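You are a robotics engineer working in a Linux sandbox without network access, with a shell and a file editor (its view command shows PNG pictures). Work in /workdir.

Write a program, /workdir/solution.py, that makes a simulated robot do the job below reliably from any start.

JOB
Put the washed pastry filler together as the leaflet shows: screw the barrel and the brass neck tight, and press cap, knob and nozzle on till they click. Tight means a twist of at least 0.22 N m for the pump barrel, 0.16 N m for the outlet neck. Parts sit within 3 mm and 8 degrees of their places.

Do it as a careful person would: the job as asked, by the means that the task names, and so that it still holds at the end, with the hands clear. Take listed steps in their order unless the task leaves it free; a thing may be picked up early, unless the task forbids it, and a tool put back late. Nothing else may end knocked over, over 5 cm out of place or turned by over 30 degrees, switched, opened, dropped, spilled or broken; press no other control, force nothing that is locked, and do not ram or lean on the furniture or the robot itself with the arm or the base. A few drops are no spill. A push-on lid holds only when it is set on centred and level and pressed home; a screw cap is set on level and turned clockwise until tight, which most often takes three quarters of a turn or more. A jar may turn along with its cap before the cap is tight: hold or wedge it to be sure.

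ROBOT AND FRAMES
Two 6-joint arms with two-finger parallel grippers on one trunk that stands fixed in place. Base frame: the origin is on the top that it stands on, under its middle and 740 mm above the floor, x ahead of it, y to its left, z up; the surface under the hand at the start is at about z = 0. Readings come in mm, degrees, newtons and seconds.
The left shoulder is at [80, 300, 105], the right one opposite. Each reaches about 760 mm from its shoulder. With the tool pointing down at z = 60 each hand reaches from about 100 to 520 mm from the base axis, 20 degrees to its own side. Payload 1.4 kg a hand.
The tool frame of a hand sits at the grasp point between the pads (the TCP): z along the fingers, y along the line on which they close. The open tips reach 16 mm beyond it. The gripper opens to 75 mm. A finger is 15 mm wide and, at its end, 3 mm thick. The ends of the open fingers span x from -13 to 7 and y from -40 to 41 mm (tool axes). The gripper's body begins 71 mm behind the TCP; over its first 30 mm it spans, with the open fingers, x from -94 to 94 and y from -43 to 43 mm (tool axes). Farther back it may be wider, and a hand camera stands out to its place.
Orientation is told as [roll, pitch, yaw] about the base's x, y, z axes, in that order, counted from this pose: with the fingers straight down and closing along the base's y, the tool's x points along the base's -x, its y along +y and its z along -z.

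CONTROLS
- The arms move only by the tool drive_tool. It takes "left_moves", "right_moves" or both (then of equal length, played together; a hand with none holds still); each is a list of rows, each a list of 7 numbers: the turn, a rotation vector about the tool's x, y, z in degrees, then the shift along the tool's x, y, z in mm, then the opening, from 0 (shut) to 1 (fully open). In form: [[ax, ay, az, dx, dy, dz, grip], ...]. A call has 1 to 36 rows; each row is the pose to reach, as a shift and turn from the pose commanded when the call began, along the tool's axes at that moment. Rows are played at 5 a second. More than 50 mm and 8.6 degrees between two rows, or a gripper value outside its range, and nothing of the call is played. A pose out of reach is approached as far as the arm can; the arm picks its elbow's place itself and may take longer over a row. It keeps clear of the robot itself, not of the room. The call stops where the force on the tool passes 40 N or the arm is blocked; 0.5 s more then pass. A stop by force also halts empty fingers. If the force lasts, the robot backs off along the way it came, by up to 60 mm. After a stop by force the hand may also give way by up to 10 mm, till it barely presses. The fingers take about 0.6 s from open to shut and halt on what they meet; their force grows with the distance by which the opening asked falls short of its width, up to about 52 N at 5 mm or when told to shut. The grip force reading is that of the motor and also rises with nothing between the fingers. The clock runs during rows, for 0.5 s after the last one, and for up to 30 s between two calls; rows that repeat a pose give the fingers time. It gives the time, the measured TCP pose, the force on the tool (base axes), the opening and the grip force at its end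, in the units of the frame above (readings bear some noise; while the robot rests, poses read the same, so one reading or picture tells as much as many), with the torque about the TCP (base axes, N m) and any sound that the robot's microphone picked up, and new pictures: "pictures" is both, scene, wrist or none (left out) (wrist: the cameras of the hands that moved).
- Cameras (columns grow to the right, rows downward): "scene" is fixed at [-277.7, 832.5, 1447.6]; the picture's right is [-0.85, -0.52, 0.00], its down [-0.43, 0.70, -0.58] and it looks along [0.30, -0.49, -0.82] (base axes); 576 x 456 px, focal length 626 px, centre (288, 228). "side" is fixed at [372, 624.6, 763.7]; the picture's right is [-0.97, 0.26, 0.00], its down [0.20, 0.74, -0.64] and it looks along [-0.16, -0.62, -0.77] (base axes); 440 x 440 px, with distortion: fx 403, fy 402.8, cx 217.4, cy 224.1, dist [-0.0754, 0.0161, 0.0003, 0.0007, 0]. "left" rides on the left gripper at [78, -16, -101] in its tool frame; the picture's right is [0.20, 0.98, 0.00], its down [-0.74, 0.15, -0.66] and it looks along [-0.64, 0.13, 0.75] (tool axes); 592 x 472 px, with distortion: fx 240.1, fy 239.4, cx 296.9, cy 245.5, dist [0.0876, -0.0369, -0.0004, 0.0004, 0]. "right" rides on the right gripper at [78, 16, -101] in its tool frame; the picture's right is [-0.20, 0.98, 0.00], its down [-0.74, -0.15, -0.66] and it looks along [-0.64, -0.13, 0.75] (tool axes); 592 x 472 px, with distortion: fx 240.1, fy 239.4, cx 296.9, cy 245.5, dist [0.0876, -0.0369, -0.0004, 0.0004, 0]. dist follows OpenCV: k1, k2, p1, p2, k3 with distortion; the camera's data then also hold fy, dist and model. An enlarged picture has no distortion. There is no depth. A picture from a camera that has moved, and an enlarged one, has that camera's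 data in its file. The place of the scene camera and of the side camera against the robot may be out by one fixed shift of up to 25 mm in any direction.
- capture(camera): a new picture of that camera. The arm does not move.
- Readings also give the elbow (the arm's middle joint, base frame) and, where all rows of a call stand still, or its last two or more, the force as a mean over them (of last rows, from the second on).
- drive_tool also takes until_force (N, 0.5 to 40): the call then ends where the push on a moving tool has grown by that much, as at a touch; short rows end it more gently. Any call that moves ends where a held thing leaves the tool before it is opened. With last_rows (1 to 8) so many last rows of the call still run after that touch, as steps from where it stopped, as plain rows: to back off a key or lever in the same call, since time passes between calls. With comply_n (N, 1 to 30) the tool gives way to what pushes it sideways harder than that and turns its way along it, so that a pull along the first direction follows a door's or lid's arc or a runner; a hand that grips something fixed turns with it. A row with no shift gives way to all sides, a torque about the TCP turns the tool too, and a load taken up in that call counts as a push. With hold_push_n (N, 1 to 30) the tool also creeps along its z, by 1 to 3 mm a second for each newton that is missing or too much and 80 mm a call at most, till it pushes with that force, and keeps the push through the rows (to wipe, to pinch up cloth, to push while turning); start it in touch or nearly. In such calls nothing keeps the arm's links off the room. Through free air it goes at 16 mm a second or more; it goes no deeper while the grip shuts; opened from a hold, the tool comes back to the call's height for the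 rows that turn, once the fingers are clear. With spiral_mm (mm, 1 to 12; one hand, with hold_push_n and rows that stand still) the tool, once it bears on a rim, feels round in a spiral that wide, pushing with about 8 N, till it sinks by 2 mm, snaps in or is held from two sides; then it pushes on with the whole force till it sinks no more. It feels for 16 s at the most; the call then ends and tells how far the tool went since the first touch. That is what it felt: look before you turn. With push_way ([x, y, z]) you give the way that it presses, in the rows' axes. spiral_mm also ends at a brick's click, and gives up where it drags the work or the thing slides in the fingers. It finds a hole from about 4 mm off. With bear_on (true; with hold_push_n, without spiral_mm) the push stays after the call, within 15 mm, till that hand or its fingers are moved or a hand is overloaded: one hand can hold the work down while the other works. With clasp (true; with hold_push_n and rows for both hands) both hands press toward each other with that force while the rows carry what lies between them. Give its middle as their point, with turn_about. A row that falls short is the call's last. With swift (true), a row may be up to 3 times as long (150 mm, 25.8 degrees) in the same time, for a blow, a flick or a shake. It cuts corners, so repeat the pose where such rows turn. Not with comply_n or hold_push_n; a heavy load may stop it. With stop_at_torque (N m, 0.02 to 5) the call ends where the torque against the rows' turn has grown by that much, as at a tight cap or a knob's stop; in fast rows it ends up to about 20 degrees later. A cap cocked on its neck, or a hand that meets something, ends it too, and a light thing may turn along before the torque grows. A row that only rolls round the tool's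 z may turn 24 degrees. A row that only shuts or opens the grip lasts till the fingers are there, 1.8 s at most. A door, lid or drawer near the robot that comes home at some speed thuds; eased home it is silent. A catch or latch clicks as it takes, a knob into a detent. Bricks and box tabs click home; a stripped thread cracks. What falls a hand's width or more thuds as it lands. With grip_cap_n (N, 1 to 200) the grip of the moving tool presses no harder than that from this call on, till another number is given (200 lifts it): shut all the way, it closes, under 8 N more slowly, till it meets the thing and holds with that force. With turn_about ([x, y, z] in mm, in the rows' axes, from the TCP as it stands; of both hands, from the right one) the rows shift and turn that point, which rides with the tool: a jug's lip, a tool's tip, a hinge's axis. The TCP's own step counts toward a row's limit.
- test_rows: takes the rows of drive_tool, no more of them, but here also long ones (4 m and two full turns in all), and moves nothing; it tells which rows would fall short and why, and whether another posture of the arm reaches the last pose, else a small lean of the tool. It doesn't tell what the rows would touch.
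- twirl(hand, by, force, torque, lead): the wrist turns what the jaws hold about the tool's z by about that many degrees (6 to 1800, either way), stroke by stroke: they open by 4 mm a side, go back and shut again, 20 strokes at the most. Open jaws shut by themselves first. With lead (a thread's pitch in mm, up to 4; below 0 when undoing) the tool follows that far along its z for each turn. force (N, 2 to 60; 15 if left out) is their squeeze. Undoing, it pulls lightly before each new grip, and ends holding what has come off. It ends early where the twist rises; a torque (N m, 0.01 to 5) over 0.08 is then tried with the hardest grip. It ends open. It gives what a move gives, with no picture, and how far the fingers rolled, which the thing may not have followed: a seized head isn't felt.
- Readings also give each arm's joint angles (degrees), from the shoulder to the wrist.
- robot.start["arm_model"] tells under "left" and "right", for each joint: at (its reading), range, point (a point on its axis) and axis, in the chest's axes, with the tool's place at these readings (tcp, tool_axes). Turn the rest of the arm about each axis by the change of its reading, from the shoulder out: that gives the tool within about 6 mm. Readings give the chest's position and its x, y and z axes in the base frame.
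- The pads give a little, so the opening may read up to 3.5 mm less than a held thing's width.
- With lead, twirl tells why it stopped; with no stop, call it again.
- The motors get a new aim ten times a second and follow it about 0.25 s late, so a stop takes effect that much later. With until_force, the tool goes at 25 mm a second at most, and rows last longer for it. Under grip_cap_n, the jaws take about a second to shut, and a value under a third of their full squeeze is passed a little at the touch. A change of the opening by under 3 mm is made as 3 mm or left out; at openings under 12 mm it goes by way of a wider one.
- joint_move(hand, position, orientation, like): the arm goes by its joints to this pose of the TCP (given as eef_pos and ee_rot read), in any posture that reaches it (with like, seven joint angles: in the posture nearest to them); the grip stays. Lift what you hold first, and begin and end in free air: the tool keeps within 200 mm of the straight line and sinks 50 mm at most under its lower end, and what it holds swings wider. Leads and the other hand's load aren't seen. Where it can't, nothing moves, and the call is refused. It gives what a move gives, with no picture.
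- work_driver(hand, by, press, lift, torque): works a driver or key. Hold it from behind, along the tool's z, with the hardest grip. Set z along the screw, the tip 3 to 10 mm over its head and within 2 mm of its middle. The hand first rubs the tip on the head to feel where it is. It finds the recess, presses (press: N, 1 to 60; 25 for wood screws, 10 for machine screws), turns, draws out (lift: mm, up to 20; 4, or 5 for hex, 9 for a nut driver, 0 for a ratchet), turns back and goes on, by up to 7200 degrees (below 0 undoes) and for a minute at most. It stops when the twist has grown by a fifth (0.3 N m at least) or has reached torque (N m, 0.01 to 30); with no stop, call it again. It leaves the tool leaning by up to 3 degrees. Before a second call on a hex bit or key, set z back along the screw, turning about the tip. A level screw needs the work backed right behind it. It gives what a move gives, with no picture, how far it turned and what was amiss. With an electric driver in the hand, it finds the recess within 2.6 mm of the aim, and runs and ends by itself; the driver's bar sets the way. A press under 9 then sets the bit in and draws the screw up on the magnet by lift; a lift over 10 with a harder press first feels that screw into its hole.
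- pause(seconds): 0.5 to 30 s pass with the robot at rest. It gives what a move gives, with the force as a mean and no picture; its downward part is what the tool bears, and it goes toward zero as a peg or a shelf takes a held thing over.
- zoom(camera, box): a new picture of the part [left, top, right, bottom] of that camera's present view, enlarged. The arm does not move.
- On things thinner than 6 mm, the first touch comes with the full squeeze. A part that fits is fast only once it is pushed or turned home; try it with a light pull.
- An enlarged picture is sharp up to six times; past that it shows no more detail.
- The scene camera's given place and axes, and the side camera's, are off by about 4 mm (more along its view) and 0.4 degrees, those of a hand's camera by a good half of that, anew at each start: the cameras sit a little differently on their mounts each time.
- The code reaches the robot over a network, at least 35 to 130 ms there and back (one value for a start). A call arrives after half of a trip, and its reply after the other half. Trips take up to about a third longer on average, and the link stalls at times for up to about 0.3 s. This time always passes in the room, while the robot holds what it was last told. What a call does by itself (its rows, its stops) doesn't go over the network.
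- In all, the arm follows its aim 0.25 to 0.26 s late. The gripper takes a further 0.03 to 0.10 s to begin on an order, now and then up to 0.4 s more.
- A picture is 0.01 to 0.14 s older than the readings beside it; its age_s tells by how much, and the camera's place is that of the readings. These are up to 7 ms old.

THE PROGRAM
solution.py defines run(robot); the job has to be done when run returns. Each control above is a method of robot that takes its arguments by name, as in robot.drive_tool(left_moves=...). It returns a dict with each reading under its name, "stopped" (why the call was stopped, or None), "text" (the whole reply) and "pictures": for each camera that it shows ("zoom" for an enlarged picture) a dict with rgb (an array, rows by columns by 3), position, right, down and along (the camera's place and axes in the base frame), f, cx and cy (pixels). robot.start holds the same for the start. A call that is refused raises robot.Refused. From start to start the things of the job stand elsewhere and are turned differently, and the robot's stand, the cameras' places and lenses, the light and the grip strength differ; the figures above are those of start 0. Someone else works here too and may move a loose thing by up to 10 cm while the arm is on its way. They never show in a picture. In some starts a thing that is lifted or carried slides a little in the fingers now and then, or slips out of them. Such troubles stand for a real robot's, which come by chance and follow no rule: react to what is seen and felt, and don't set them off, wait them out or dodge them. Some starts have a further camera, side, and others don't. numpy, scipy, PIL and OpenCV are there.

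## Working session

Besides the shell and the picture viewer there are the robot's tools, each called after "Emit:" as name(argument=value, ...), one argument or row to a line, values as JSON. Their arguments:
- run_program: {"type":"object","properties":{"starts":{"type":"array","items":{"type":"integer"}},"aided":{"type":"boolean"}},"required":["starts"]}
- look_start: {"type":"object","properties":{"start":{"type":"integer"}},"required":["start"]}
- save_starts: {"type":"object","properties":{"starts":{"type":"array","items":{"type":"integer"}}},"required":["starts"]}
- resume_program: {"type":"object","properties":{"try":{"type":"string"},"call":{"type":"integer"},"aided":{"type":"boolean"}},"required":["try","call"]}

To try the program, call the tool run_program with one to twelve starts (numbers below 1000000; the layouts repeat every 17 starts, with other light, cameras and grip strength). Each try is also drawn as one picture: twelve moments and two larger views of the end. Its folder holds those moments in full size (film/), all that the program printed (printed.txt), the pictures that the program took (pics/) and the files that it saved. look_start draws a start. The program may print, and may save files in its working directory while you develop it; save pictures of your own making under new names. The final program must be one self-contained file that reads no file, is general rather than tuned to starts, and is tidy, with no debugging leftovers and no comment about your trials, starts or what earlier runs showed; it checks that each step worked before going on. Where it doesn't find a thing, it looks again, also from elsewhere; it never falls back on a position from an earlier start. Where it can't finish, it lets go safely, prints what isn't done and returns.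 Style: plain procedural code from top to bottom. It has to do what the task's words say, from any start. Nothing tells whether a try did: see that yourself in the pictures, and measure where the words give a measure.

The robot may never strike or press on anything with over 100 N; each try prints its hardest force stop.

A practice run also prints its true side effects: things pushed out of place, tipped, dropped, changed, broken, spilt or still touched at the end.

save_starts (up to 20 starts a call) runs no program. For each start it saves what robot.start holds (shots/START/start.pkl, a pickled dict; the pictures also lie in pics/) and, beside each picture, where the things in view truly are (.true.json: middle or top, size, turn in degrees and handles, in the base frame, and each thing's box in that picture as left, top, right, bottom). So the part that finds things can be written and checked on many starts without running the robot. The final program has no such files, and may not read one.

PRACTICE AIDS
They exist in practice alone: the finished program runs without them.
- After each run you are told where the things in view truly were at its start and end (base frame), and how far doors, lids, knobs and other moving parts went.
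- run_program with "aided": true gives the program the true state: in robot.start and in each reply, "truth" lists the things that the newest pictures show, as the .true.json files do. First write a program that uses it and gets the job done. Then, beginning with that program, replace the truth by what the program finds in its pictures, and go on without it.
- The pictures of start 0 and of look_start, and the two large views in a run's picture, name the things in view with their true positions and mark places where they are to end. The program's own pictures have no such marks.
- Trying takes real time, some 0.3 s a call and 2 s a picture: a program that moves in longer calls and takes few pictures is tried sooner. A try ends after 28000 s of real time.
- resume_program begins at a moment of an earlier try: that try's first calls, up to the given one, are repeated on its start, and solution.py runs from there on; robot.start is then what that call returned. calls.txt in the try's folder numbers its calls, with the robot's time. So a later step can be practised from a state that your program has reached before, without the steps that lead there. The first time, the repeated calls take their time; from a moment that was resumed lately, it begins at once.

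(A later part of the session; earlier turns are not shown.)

View /tmp/a.png

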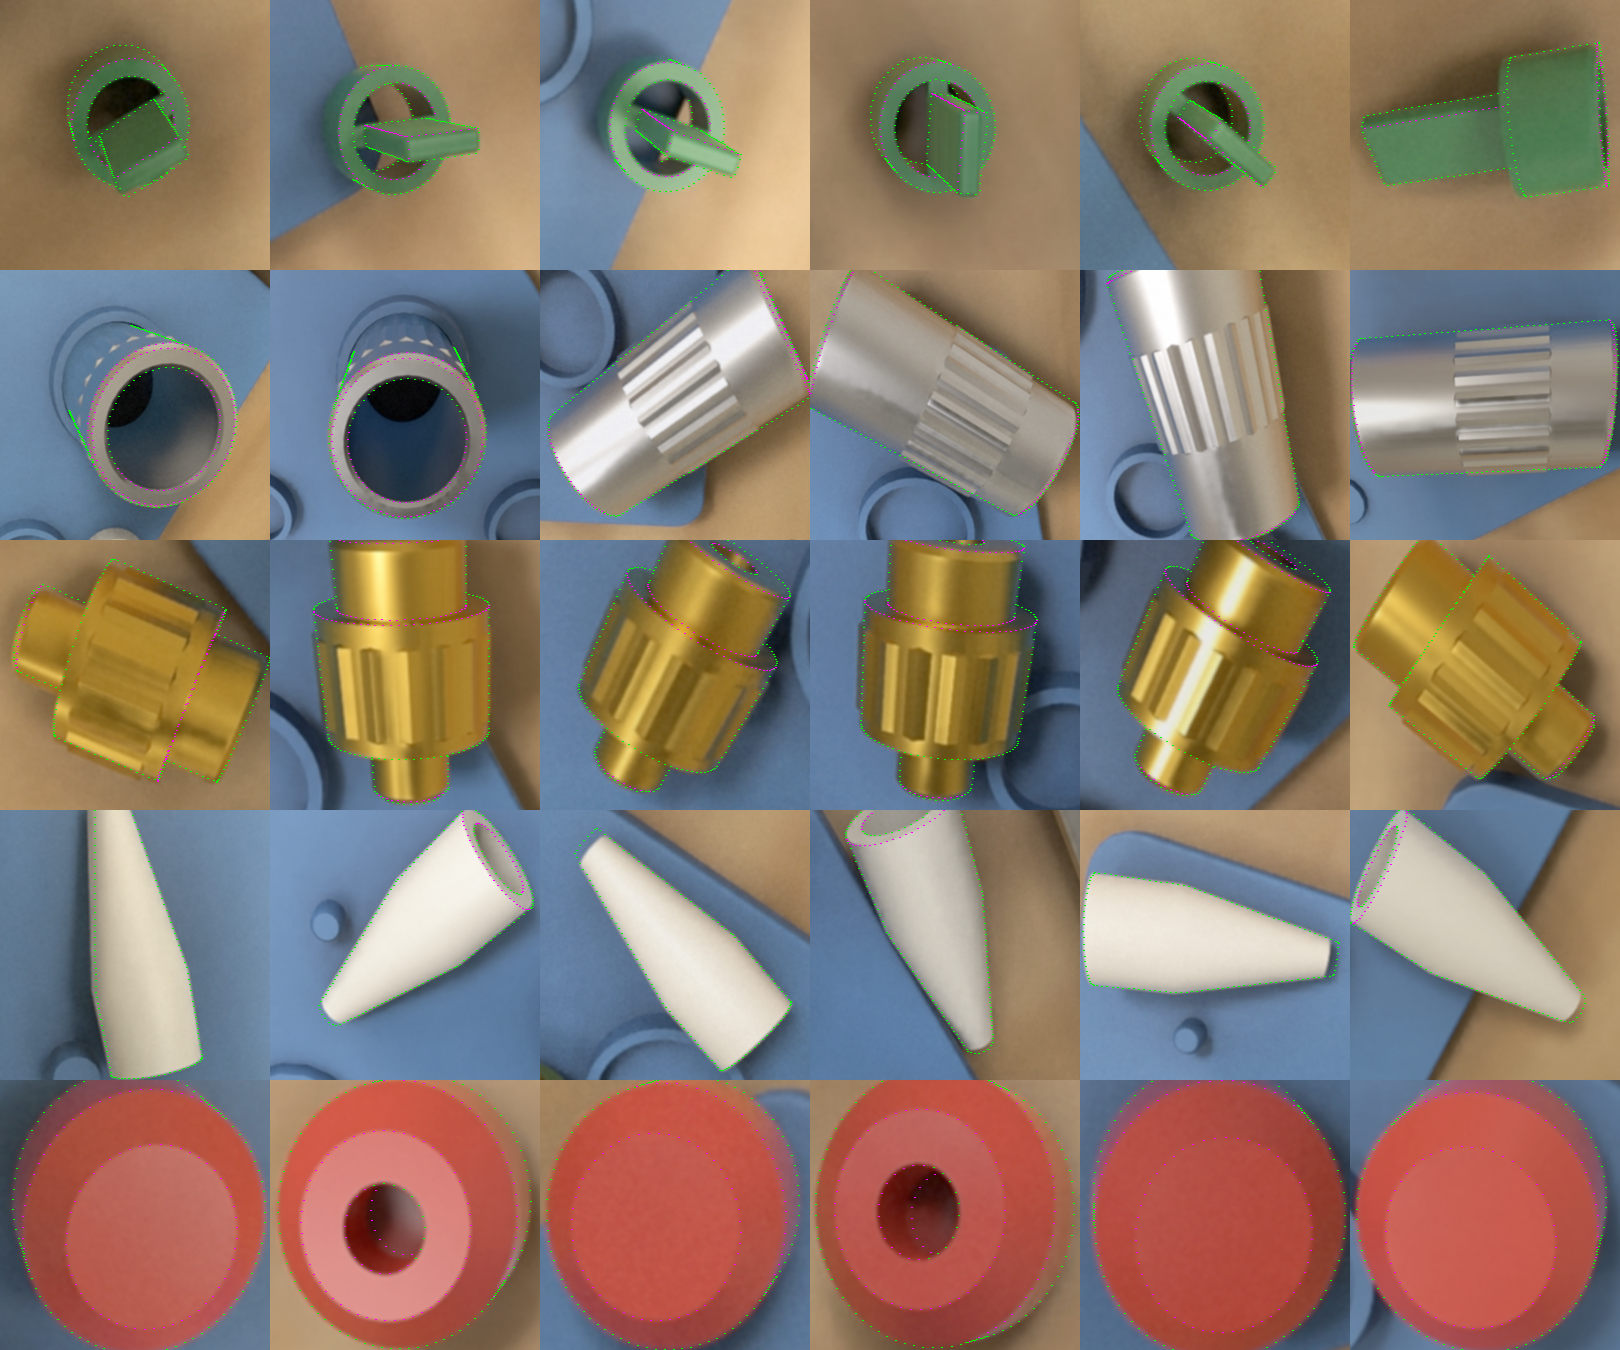

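```bash
cd /workdir; wc -l src/*.py dev/*.py exp/*.py; cat build.py; cat src/a_head.py src/b_shapes.py
```

```text
    75 src/a_head.py
   157 src/b_shapes.py
   125 src/c_arm.py
   200 src/d_see.py
   109 src/e_room.py
    62 src/f_move.py
    58 dev/ba.py
    21 dev/cam.py
    38 dev/geo.py
    37 dev/geofit.py
    23 dev/hooks.py
    42 dev/kin.py
   752 dev/lib.py
    24 dev/models.py
    14 dev/mont.py
    24 dev/mv.py
    20 dev/replay.py
   149 dev/vis.py
    27 exp/e1.py
    20 exp/e2.py
    37 exp/e3.py
    39 exp/e4.py
  2053 total
#!/usr/bin/env python3
"""build.py [final] [main file]: joins src/*.py into solution.py (lines marked #DEV are dropped in the final one)"""
import sys,glob,re
final='final' in sys.argv
mains=[a for a in sys.argv[1:] if a.endswith('.py')]
txt=''.join(open(f).read() for f in sorted(glob.glob('/workdir/src/[a-z]_*.py')))
if final:
    txt=''.join(l for l in txt.splitlines(True) if '#DEV' not in l).rstrip()+'\n'
else:
    txt+='\n'+open('/workdir/dev/hooks.py').read()
    open('/workdir/dev/lib.py','w').write(txt)
    for m in mains: txt+='\n'+open(m).read()
if final or mains: open('/workdir/solution.py','w').write(txt)
compile(txt,'s','exec'); print(len(txt.splitlines()),'lines')
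"""Assembles the pastry filler with two arms, guided by the hand cameras.

Lengths are in mm, angles in degrees, poses are 4 x 4 matrices. The z axis of a part runs from
the end that goes in first to the end that is on top once it is fitted.
"""
from types import SimpleNamespace as Bag

import cv2
import numpy as np
from scipy.spatial import ConvexHull
from scipy.spatial.transform import Rotation

HANDS = ('left', 'right')
UP = np.array([0.0, 0.0, 1.0])


# ---------------------------------------------------------------- poses

def pose(rot=np.eye(3), at=(0, 0, 0)):
    rot, at = np.asarray(rot, float), np.asarray(at, float)
    out = np.zeros(np.broadcast_shapes(rot.shape[:-2], at.shape[:-1]) + (4, 4))
    out[..., :3, :3], out[..., :3, 3], out[..., 3, 3] = rot, at, 1
    return out


def shift(x, y, z):
    return pose(at=np.stack(np.broadcast_arrays(x, y, z), -1))


def turn(axis, angle):
    """Turn about the x, y or z axis (0, 1, 2)."""
    angle = np.radians(angle)
    i, j = (axis + 1) % 3, (axis + 2) % 3
    out = np.zeros(np.shape(angle) + (4, 4)) + np.eye(4)
    out[..., i, i] = out[..., j, j] = np.cos(angle)
    out[..., j, i], out[..., i, j] = np.sin(angle), -np.sin(angle)
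    return out


def inverse(T):
    rot = np.swapaxes(T[..., :3, :3], -1, -2)
    return pose(rot, -(rot @ T[..., :3, 3:])[..., 0])


def carry(T, points):
    return np.asarray(points, float) @ np.swapaxes(T[..., :3, :3], -1, -2) + (T[:3, 3] if T.ndim == 2 else T[..., None, :3, 3])


def screw(step):
    """Pose from a shift and a rotation vector."""
    return pose(cv2.Rodrigues(np.radians(np.array(step[3:], float)))[0], step[:3])


def unscrew(T):
    return np.r_[T[:3, 3], Rotation.from_matrix(T[:3, :3]).as_rotvec(degrees=True)]


def adjoint(T):
    """Carries a small step from the frame T to the frame in which T is given."""
    rot = T[:3, :3]
    return np.block([[rot, np.cross(T[:3, 3], rot.T).T * np.pi / 180], [0 * rot, rot]])


def length(v):
    return np.sqrt((np.asarray(v) ** 2).sum(-1))


def unit(v):
    return v / (length(v)[..., None] + 1e-12)


def angle_between(a, b):
    return np.degrees(np.arccos(np.clip((unit(a) * unit(b)).sum(-1), -1, 1)))


# ---------------------------------------------------------------- shapes

def shape(lathes=(), solids=(), rims=()):
    """lathes: (closed outline of radius and height, (x, y)); solids: corners of convex bodies; rims: (x, y, z, radius)."""
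    out = Bag(lathes=[], solids=[], rims=rims)
    cloud = []
    for outline, at in lathes:
        p = np.array(outline, float)
        d = np.roll(p, -1, 0) - p
        low = np.array([0, p[:, 1].min() - 30])
        grid = np.stack(np.mgrid[:2 * p[:, 0].max() + 61, :2 * np.ptp(p[:, 1]) + 121], -1) / 2 + low
        along = np.clip(((grid[:, :, None] - p) * d).sum(-1) / (d * d).sum(-1), 0, 1)
        field = length(grid[:, :, None] - p - along[..., None] * d).min(-1)
        inside = cv2.fillPoly(np.zeros(field.shape, np.uint8), [np.int32(np.round(2 * (p - low)))[:, ::-1].copy()], 1)
        out.lathes.append(Bag(p=p, d=d, n=unit(d[:, ::-1] * [1, -1]), at=np.array([*at, 0.0]), low=low, field=np.where(inside, -field, field)))
        cloud += [(at[0] + r * np.cos(a), at[1] + r * np.sin(a), z) for r, z in p for a in np.arange(12) * np.pi / 6]
    for corners in solids:
        corners = np.array(corners, float)
        hull = ConvexHull(corners)
        normals = hull.equations[:, :3]
        edges = [[*corners[np.intersect1d(face, hull.simplices[j])], normals[i], normals[j]]
                 for i, face in enumerate(hull.simplices) for j in hull.neighbors[i] if j > i and normals[i] @ normals[j] < 0.9995]
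        out.solids.append(Bag(planes=np.unique(hull.equations.round(5), axis=0), edges=np.array(edges)))
        cloud += list(corners)
    out.cloud = np.array(cloud)
    out.skin = out.cloud[ConvexHull(out.cloud).vertices]
    out.low, out.high = out.cloud.min(0), out.cloud.max(0)
    out.middle = (out.low + out.high) / 2
    out.size = length(out.cloud - out.middle).max()
    return out


def turned(outline, **more):
    return shape([(outline, (0, 0))], **more)


def block(x, y, low, high, corner=0.0):
    arc = np.radians([0, 30, 60, 90] if corner else [0])
    return [(i * (x - corner + corner * np.cos(a)), j * (y - corner + corner * np.sin(a)), z)
            for i in (-1, 1) for j in (-1, 1) for a in arc for z in (low, high)]


def holder(x, y, inner, outer, top):
    return [(inner, 12), (outer, 12), (outer, top), (inner, top)], (x, y)


IN, PUMP, OUT = -78, 12, 84
SHAPES = {
    'base': shape(solids=[block(121.7, 59.7, 2.3, 13.7), block(110, 30, 14, 50)],
                  rims=[(IN, 0, 50, 12.5), (PUMP, 0, 50, 20.5), (OUT, 0, 50, 12.5)]),
    'hopper board': shape([holder(-35, -85, 12.6, 15.6, 17), holder(-45, -15, 35, 38, 15), holder(35, 70, 12.5, 18.2, 23),
                           holder(20, -85, 0, 6, 20), holder(70, -85, 0, 6, 20), holder(60, -25, 0, 16, 20)], [block(99.6, 124.6, 2.4, 11.7, 12)]),
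    'pump board': shape([holder(-50, 70, 20.8, 24, 19), holder(30, 70, 15, 18.2, 19), holder(-60, -10, 12.6, 15.8, 19), holder(5, -10, 0, 7, 21),
                         holder(-65, -85, 0, 4, 21), holder(-5, -85, 0, 18.5, 16), holder(60, -80, 0, 10, 15)], [block(104.6, 119.6, 2.4, 11.7, 12)]),
    'leaflet': shape(solids=[[(x, y, z) for x in (-225, 225) for y, z in ((-100, 0), (100, 0), (100, 270), (60, 270))]]),
    'ball': turned([(8 * np.sin(a), 8 - 8 * np.cos(a)) for a in np.linspace(0, np.pi, 13)]),
    'cage': turned([(9, 0), (12, 0), (12, 16), (9, 16)], solids=[block(6.5, 2, 16, 46)]),
    'gasket': turned([(11.4, 0), (19.5, 0), (19.5, 5), (11.4, 5)]),
    'barrel': turned([(15, 0), (19, 0), (20, 1), (20, 74), (19, 75), (15, 75)]),
    'neck': turned([(4.7, 0), (11.8, 0), (11.8, 11), (16, 11), (16, 33), (7.7, 33), (7.7, 44), (6.6, 45), (4.7, 45)]),
    'piston': turned([(0, 0), (14.5, 0), (14.5, 14), (5, 14), (5, 113.5), (3.5, 115), (0, 115)]),
    'cap': turned([(20.3, 0), (24.5, 0), (24.5, 16), (5.6, 16), (5.6, 10), (20.3, 10)]),
    'knob': turned([(5.2, 0), (11, 0), (16, 6), (16, 20), (11, 25), (0, 25), (0, 14), (5.2, 14)]),
    'nozzle': turned([(8, 0), (11.5, 0), (11, 20), (3.5, 55), (2, 55), (4, 13), (8, 13)]),
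    'collar': turned([(12, 0), (27, 0), (27, 13), (24, 13), (24, 4), (12, 4)]),
    'hopper': turned([(9, 0), (11.8, 0), (11.8, 10), (19, 10), (19, 18), (38, 44), (38, 88), (34.7, 88), (34.7, 44), (9, 18)]),
    'cover': turned([(0, 0), (33.5, 0), (33.5, 6), (40, 6), (40, 10), (9, 10), (9, 29.5), (0, 29.5)]),
}
KINDS = {name: (name.split(' for ')[0], colour) for name, colour in (
    ('hopper board', 'blue'), ('pump board', 'blue'), ('base', 'white'), ('leaflet', 'white'), ('cover', 'white'), ('hopper', 'steel'),
    ('collar', 'yellow'), ('cap', 'black'), ('gasket', 'red'), ('knob', 'red'), ('cage', 'green'), ('neck', 'brass'), ('nozzle', 'white'),
    ('piston', 'white'), ('barrel', 'steel'), ('ball for IN', 'steel'), ('ball for OUT', 'steel'))}


def distance_to(body, points):
    """Distance of points from a shape, in its frame; below 0 inside."""
    out = np.full(len(points), 99.0)
    for lathe in body.lathes:
        cell = 2 * np.c_[np.hypot(points[:, 0] - lathe.at[0], points[:, 1] - lathe.at[1]), points[:, 2] - lathe.low[1]]
        known = np.clip(cell + 0.5, 0, np.array(lathe.field.shape) - 1).astype(int)
        out = np.minimum(out, lathe.field[known[:, 0], known[:, 1]] + np.maximum(length(cell - known) - 1, 0) / 2)
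    for solid in body.solids:
        out = np.minimum(out, (points @ solid.planes[:, :3].T + solid.planes[:, 3]).max(1))
    return out


def hidden_by(body, points, eye):
    """Which points the shape hides from the eye, all in its frame."""
    far = length(eye - points)[:, None]
    rays = (eye - points) / far
    hit = np.zeros(len(points), bool)
    with np.errstate(all='ignore'):
        for lathe in body.lathes:
            near = length(np.cross(lathe.at + UP * lathe.p[:, 1].mean() - points, rays)) < length(lathe.p - [0, lathe.p[:, 1].mean()]).max()
            start, way = points[near] - lathe.at, rays[near]
            r0, z0, dr = lathe.p[:, 0], lathe.p[:, 1], lathe.d[:, 0]
            dz = np.where(np.abs(lathe.d[:, 1]) < 1e-3, 1e-3, lathe.d[:, 1])
            A, B, C = [(u[:, :2] * v[:, :2]).sum(1)[:, None] for u, v in ((way, way), (start, way), (start, start))]
            a, b = dz * r0 + dr * (start[:, 2:] - z0), dr * way[:, 2:]
            qa, qb, qc = dz * dz * A - b * b, dz * dz * B - a * b, dz * dz * C - a * a
            root = np.sqrt(qb * qb - qa * qc)
            for t in ((root - qb) / qa, (-root - qb) / qa):
                r, z = np.sqrt(A * t * t + 2 * B * t + C) - r0, start[:, 2:] + t * way[:, 2:] - z0
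                s = (r * dr + z * dz) / (dr * dr + dz * dz)
                hit[near] |= ((t > 0.05) & (t < far[near]) & (s >= 0) & (s <= 1) & (np.abs(r - s * dr) + np.abs(z - s * dz) < 0.05)).any(1)
        for solid in body.solids:
            slope = rays @ solid.planes[:, :3].T
            t = -(points @ solid.planes[:, :3].T + solid.planes[:, 3]) / slope
            hit |= np.maximum(np.where(slope < 0, t, 0).max(1), 0.05) < np.minimum(np.where(slope >= 0, t, np.inf).min(1), far[:, 0])
    return hit


def edges_of(body, eye, step):
    """Points on the edges that the eye sees, their tangents and outward directions, and which lie on a contour."""
    out = []

    def ring(centre, radius):
        a = np.linspace(0, 2 * np.pi, max(16, int(2 * np.pi * radius / step)), endpoint=False)
        outward = np.c_[np.cos(a), np.sin(a), 0 * a]
        return centre + radius * outward, outward[:, [1, 0, 2]] * [-1, 1, 1], outward

    def line(a, b, outward, contour):
        n = max(1, round(length(b - a) / step))
        ones = np.ones((n, 1))
        out.append((a + (np.arange(n)[:, None] + 0.5) / n * (b - a), ones * unit(b - a), ones * outward, np.full(n, contour)))

    for lathe in body.lathes:
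        e = eye - lathe.at
        for i, (r, z) in enumerate(lathe.p):
            before, after = lathe.n[i - 1], lathe.n[i]
            if r > 0.1:
                points, tangents, outward = ring(lathe.at + z * UP, r)
                n0, n1 = before[0] * outward + before[1] * UP, after[0] * outward + after[1] * UP
                f0, f1 = ((eye - points) * n0).sum(1) > 0, ((eye - points) * n1).sum(1) > 0
                ok = (f0 != f1) | (f0 & (before @ after < 0.85))
                out.append((points[ok], tangents[ok], (n0 + n1)[ok], (f0 != f1)[ok]))
            if after[0] > 0.05:
                c = (after[0] * r - after[1] * (e[2] - z)) / (after[0] * np.hypot(e[0], e[1]) + 1e-9)
                for sign in (-1, 1) if abs(c) < 1 else ():
                    a = np.arctan2(e[1], e[0]) + sign * np.arccos(c)
                    outward = np.array([np.cos(a), np.sin(a), 0])
                    start = lathe.at + r * outward + z * UP
                    line(start, start + lathe.d[i, 0] * outward + lathe.d[i, 1] * UP, after[0] * outward + after[1] * UP, True)
    for solid in body.solids:
        for a, b, n0, n1 in solid.edges:
            f0, f1 = (eye - a) @ n0 > 0, (eye - a) @ n1 > 0
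            if f0 != f1 or (f0 and n0 @ n1 < 0.8):
                line(a, b, n0 + n1, f0 != f1)
    for x, y, z, r in body.rims:
        points, tangents, outward = ring(np.array([x, y, z]), r)
        out.append((points, tangents, UP - outward, np.ones(len(points), bool)))
    points, tangents, outward, contour = [np.concatenate(column) for column in zip(*out)]
    outward = unit(outward)
    ok = ~hidden_by(body, points + 0.2 * outward, eye)
    return points[ok], tangents[ok], outward[ok], contour[ok]
```

```bash
cd /workdir; cat src/c_arm.py src/f_move.py
```

```text
# ---------------------------------------------------------------- arm

LOW = np.array([-140, -88, 2, -88, -88, -118.0])
HIGH = np.array([140, 118, 175, 88, 88, 118.0])
JOINT_AXES = ((2, 1), (1, 1), (1, 1), (1, 1), (0, -1), (2, -1))
JOINT_ZERO = np.array([0, 0, 90, 90, 0, 0.0])
LINKS = (shift(0, 0, 0), shift(20, 0, 41), shift(0, 0, 264), shift(245, 0, 60), shift(0, 0, -74), shift(0, 0, 0))
FLANGE = pose(np.diag([-1, 1, -1]), (-44, 0, -166.3))
MASSES = ((1, 1.0, (0, 0, 132)), (2, 0.6, (0, 0, 0)), (2, 0.8, (122, 0, 30)), (3, 0.8, (0, 0, -37)), (5, 0.7, (0, 0, -76)))
LAG = np.array([0.2, 0.25, 0.3, 0.55, 0.6, 0.85])

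OFFSET, FOOT, MOUNT, SAG, PLAY, LOCAL = (slice(a, a + 6) for a in range(0, 36, 6))
SPREAD = np.array([1, 1, 2.5, 2.5, 2, 2.5, 8, 5, 4, 0.5, 0.5, 0.3, 2.5, 2.5, 2.5, 0.3, 0.3, 0.3,
                   0.01, 0.08, 0.4, 0.5, 0.5, 0.1, 0.03, 0.05, 0.05, 0.06, 0.08, 0.06, 0.1, 0.12, 0.15, 0.25, 0.2, 0.2])
USUAL = np.r_[np.zeros(18), 0, 0, 0.3, 0.5, 0.3, 0, 0, 0, 0, -0.04, -0.1, -0.12, np.zeros(6)]


def chain(q):
    """Frames of the six joints and of the tool, from the arm's foot."""
    frames, T = [], np.eye(4)
    for i, (axis, sign) in enumerate(JOINT_AXES):
        T = T @ LINKS[i] @ turn(axis, sign * (q[..., i] - JOINT_ZERO[i]))
        frames.append(T)
    return frames + [T @ FLANGE]


def unchain(T):
    """Joint angles that put the tool at T, seen from the arm's foot; not a number where it is too far."""
    T = T @ inverse(FLANGE)
    wrist = T[..., :3, 3]
    swing = np.degrees(np.arctan2(wrist[..., 1], wrist[..., 0]))
    M = turn(2, -swing) @ T
    pitch = np.arctan2(M[..., 0, 2], M[..., 2, 2])
    out, up = M[..., 0, 3] + 74 * np.sin(pitch) - 20, M[..., 2, 3] + 74 * np.cos(pitch) - 41
    upper, fore, crook = 264, np.hypot(245, 60), np.degrees(np.arctan2(60, 245))
    with np.errstate(invalid='ignore'):
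        bend = np.arccos((out ** 2 + up ** 2 - upper ** 2 - fore ** 2) / (2 * upper * fore))
    shoulder = np.degrees(np.arctan2(out, up) - np.arctan2(fore * np.sin(bend), upper + fore * np.cos(bend)))
    elbow = np.degrees(bend) + crook
    return np.stack([swing, shoulder, elbow, np.degrees(pitch) + 180 - shoulder - elbow,
                     np.degrees(np.arcsin(np.clip(M[..., 1, 2], -1, 1))), -np.degrees(np.arctan2(M[..., 1, 0], M[..., 1, 1]))], -1)


def weight_torques(q):
    frames = chain(q)
    out = np.zeros(q.shape)
    for link, mass, at in MASSES:
        centre = frames[link][..., :3, :3] @ np.array(at, float) + frames[link][..., :3, 3]
        for i, (axis, sign) in enumerate(JOINT_AXES[:link + 1]):
            lever, about = centre - frames[i][..., :3, 3], sign * frames[i][..., :3, axis]
            out[..., i] += 0.00981 * mass * (lever[..., 0] * about[..., 1] - lever[..., 1] * about[..., 0])
    return out


def joint_errors(w, arm, q):
    x = w.x[arm.slots]
    return x[OFFSET] + x[SAG] * weight_torques(q) + x[PLAY] * arm.way + x[LOCAL]


def foot_pose(w, arm):
    return arm.foot @ screw(w.x[arm.slots][FOOT])


def tool_pose(w, arm, q=None):
    """Where the tool truly is when the joints read q."""
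    q = arm.q if q is None else q
    return foot_pose(w, arm) @ chain(q + joint_errors(w, arm, q))[-1]


def camera_pose(w, arm, q=None):
    return tool_pose(w, arm, q) @ arm.mount @ screw(w.x[arm.slots][MOUNT])


def joints_for(w, arm, T):
    """What the joints have to read for the tool to be truly at T."""
    true = unchain(inverse(foot_pose(w, arm)) @ T)
    return true - joint_errors(w, arm, true - joint_errors(w, arm, true))


def joint_room(q):
    """Degrees left before the nearest joint limit or the stretched elbow."""
    room = np.minimum(q - LOW, HIGH - q).min(-1)
    return np.nan_to_num(np.minimum(room, (q[..., 2] - 24) / 2), nan=-99)


def read(w, reply):
    """Takes in the readings of a reply. What was learnt about the old posture fades with the distance from it."""
    for arm in w.arms.values():
        rot = Rotation.from_euler('xyz', reply[arm.name + '_ee_rot'], degrees=True).as_matrix() @ FLANGE[:3, :3]
        q = unchain(inverse(arm.foot) @ pose(rot, reply[arm.name + '_eef_pos']))
        if arm.q is not None:
            keep = np.exp(-length(q - arm.q) / 80)
            slots = arm.slots[LOCAL]
            w.x[slots] *= keep
            w.P[slots] *= keep
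            w.P[:, slots] *= keep
            w.P[slots, slots] += (1 - keep ** 2) * SPREAD[LOCAL] ** 2
        arm.q, arm.gap = q, reply[arm.name + '_finger_gap']
        arm.force = np.array(reply.get(arm.name + '_mean force', reply[arm.name + '_force']))
    return reply


def lens_of(shot):
    return Bag(focal=np.array([shot['f'], shot.get('fy', shot['f'])]), centre=np.array([shot['cx'], shot['cy']]),
               bend=shot.get('dist', (0, 0)), size=np.array(shot['rgb'].shape[1::-1]))


def new_world(robot):
    """All that is known: w.x holds the errors of both arms and a step for each thing, w.P their covariance."""
    spare = np.zeros(6 * len(KINDS))
    w = Bag(robot=robot, arms={}, things={}, x=np.r_[USUAL, USUAL, spare], P=np.diag(np.r_[SPREAD, SPREAD, spare] ** 2))
    for i, (name, (kind, colour)) in enumerate(KINDS.items()):
        w.things[name] = Bag(name=name, kind=kind, body=SHAPES[kind], colour=colour, slots=np.arange(6) + 72 + 6 * i, T=None, holder=None, fitted=False)
    for i, name in enumerate(HANDS):
        foot = pose(at=np.add(robot.start['arm_model'][name]['point'][0], robot.start['chest position']))
        w.arms[name] = Bag(name=name, foot=foot, slots=np.arange(36) + 36 * i, q=None, way=np.zeros(6), grip=1.0, load=None)
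    read(w, robot.start)
    for arm in w.arms.values():
        shot = robot.start['pictures'][arm.name]
        arm.mount = inverse(arm.foot @ chain(arm.q)[-1]) @ pose(np.c_[shot['right'], shot['down'], shot['along']], shot['position'])
        arm.mount = screw(unscrew(arm.mount))
        arm.lens = lens_of(shot)
    return w


# ---------------------------------------------------------------- moving

def waypoints(start, goals, step=40, swing=8):
    """The joint angles of the rows that lead through the goals."""
    out = []
    for goal in goals:
        n = 1
        while True:
            qs = start + (goal - start) * np.linspace(0, 1, n + 1)[:, None]
            T = chain(qs)[-1]
            moves = inverse(T[:-1]) @ T[1:]
            angles = np.degrees(np.arccos(np.clip((np.trace(moves, axis1=1, axis2=2) - 2) / 2, -1, 1)))
            excess = max(length(moves[:, :3, 3]).max() / step, angles.max() / swing)
            if excess <= 1:
                break
            n = int(n * excess) + 1
        out += list(qs[1:])
        start = goal
    return out


def drive(w, arm, goals, grip=None, rest=1, step=40, **options):
    """Leads the joints through the goals, a little ahead of them to make up for friction. Returns the last reply."""
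    arm.grip = arm.grip if grip is None else float(np.clip(grip / 75, 0, 1))
    start, before, aims = arm.q + LAG * arm.way, arm.q, []
    for goal in goals:
        arm.way, before = np.clip(arm.way + 2 * (goal - before) / LAG, -1, 1), goal
        aims.append(goal + LAG * arm.way)
    path = waypoints(start, aims, step)
    path += (path[-1:] or [start]) * rest
    for i in range(0, len(path), 36):
        origin = inverse(chain(path[i - 1] if i else start)[-1])
        rows = [[*np.roll(unscrew(origin @ T), 3).tolist(), arm.grip] for T in chain(np.array(path[i:i + 36]))[-1]]
        reply = read(w, w.robot.drive_tool(**{arm.name + '_moves': rows}, **options))
        if reply['stopped']:
            break
    return reply


def travel(w, arm, goal):
    """Takes the arm to a posture through free air. Says whether it got there."""
    way = route(w, arm, goal)
    if way is None:
        return False
    return not drive(w, arm, way)['stopped'] and length(arm.q - goal) < 8


def take_turn(w, arm):
    """Parks the other arm, so that this one has the table to itself."""
    other = w.arms[HANDS[arm.name == 'left']]
    if length(other.q - PARK[other.name]) > 10 and not travel(w, other, PARK[other.name]):
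        drive(w, other, [other.q - [0, 20, 0, 0, 0, 0], PARK[other.name]])


def zoom_box(w, arm, target, half):
    """The box of the camera's view that shows so many mm round the target."""
    at = carry(inverse(camera_pose(w, arm)), target)
    size = np.clip(half * arm.lens.focal[1] / at[2] * 2 / arm.lens.size[1], 0.25, 1) * arm.lens.size
    corner = np.clip(project(arm.lens, at)[0] - size / 2, 0, arm.lens.size - size)
    return np.r_[corner, corner + size]
```

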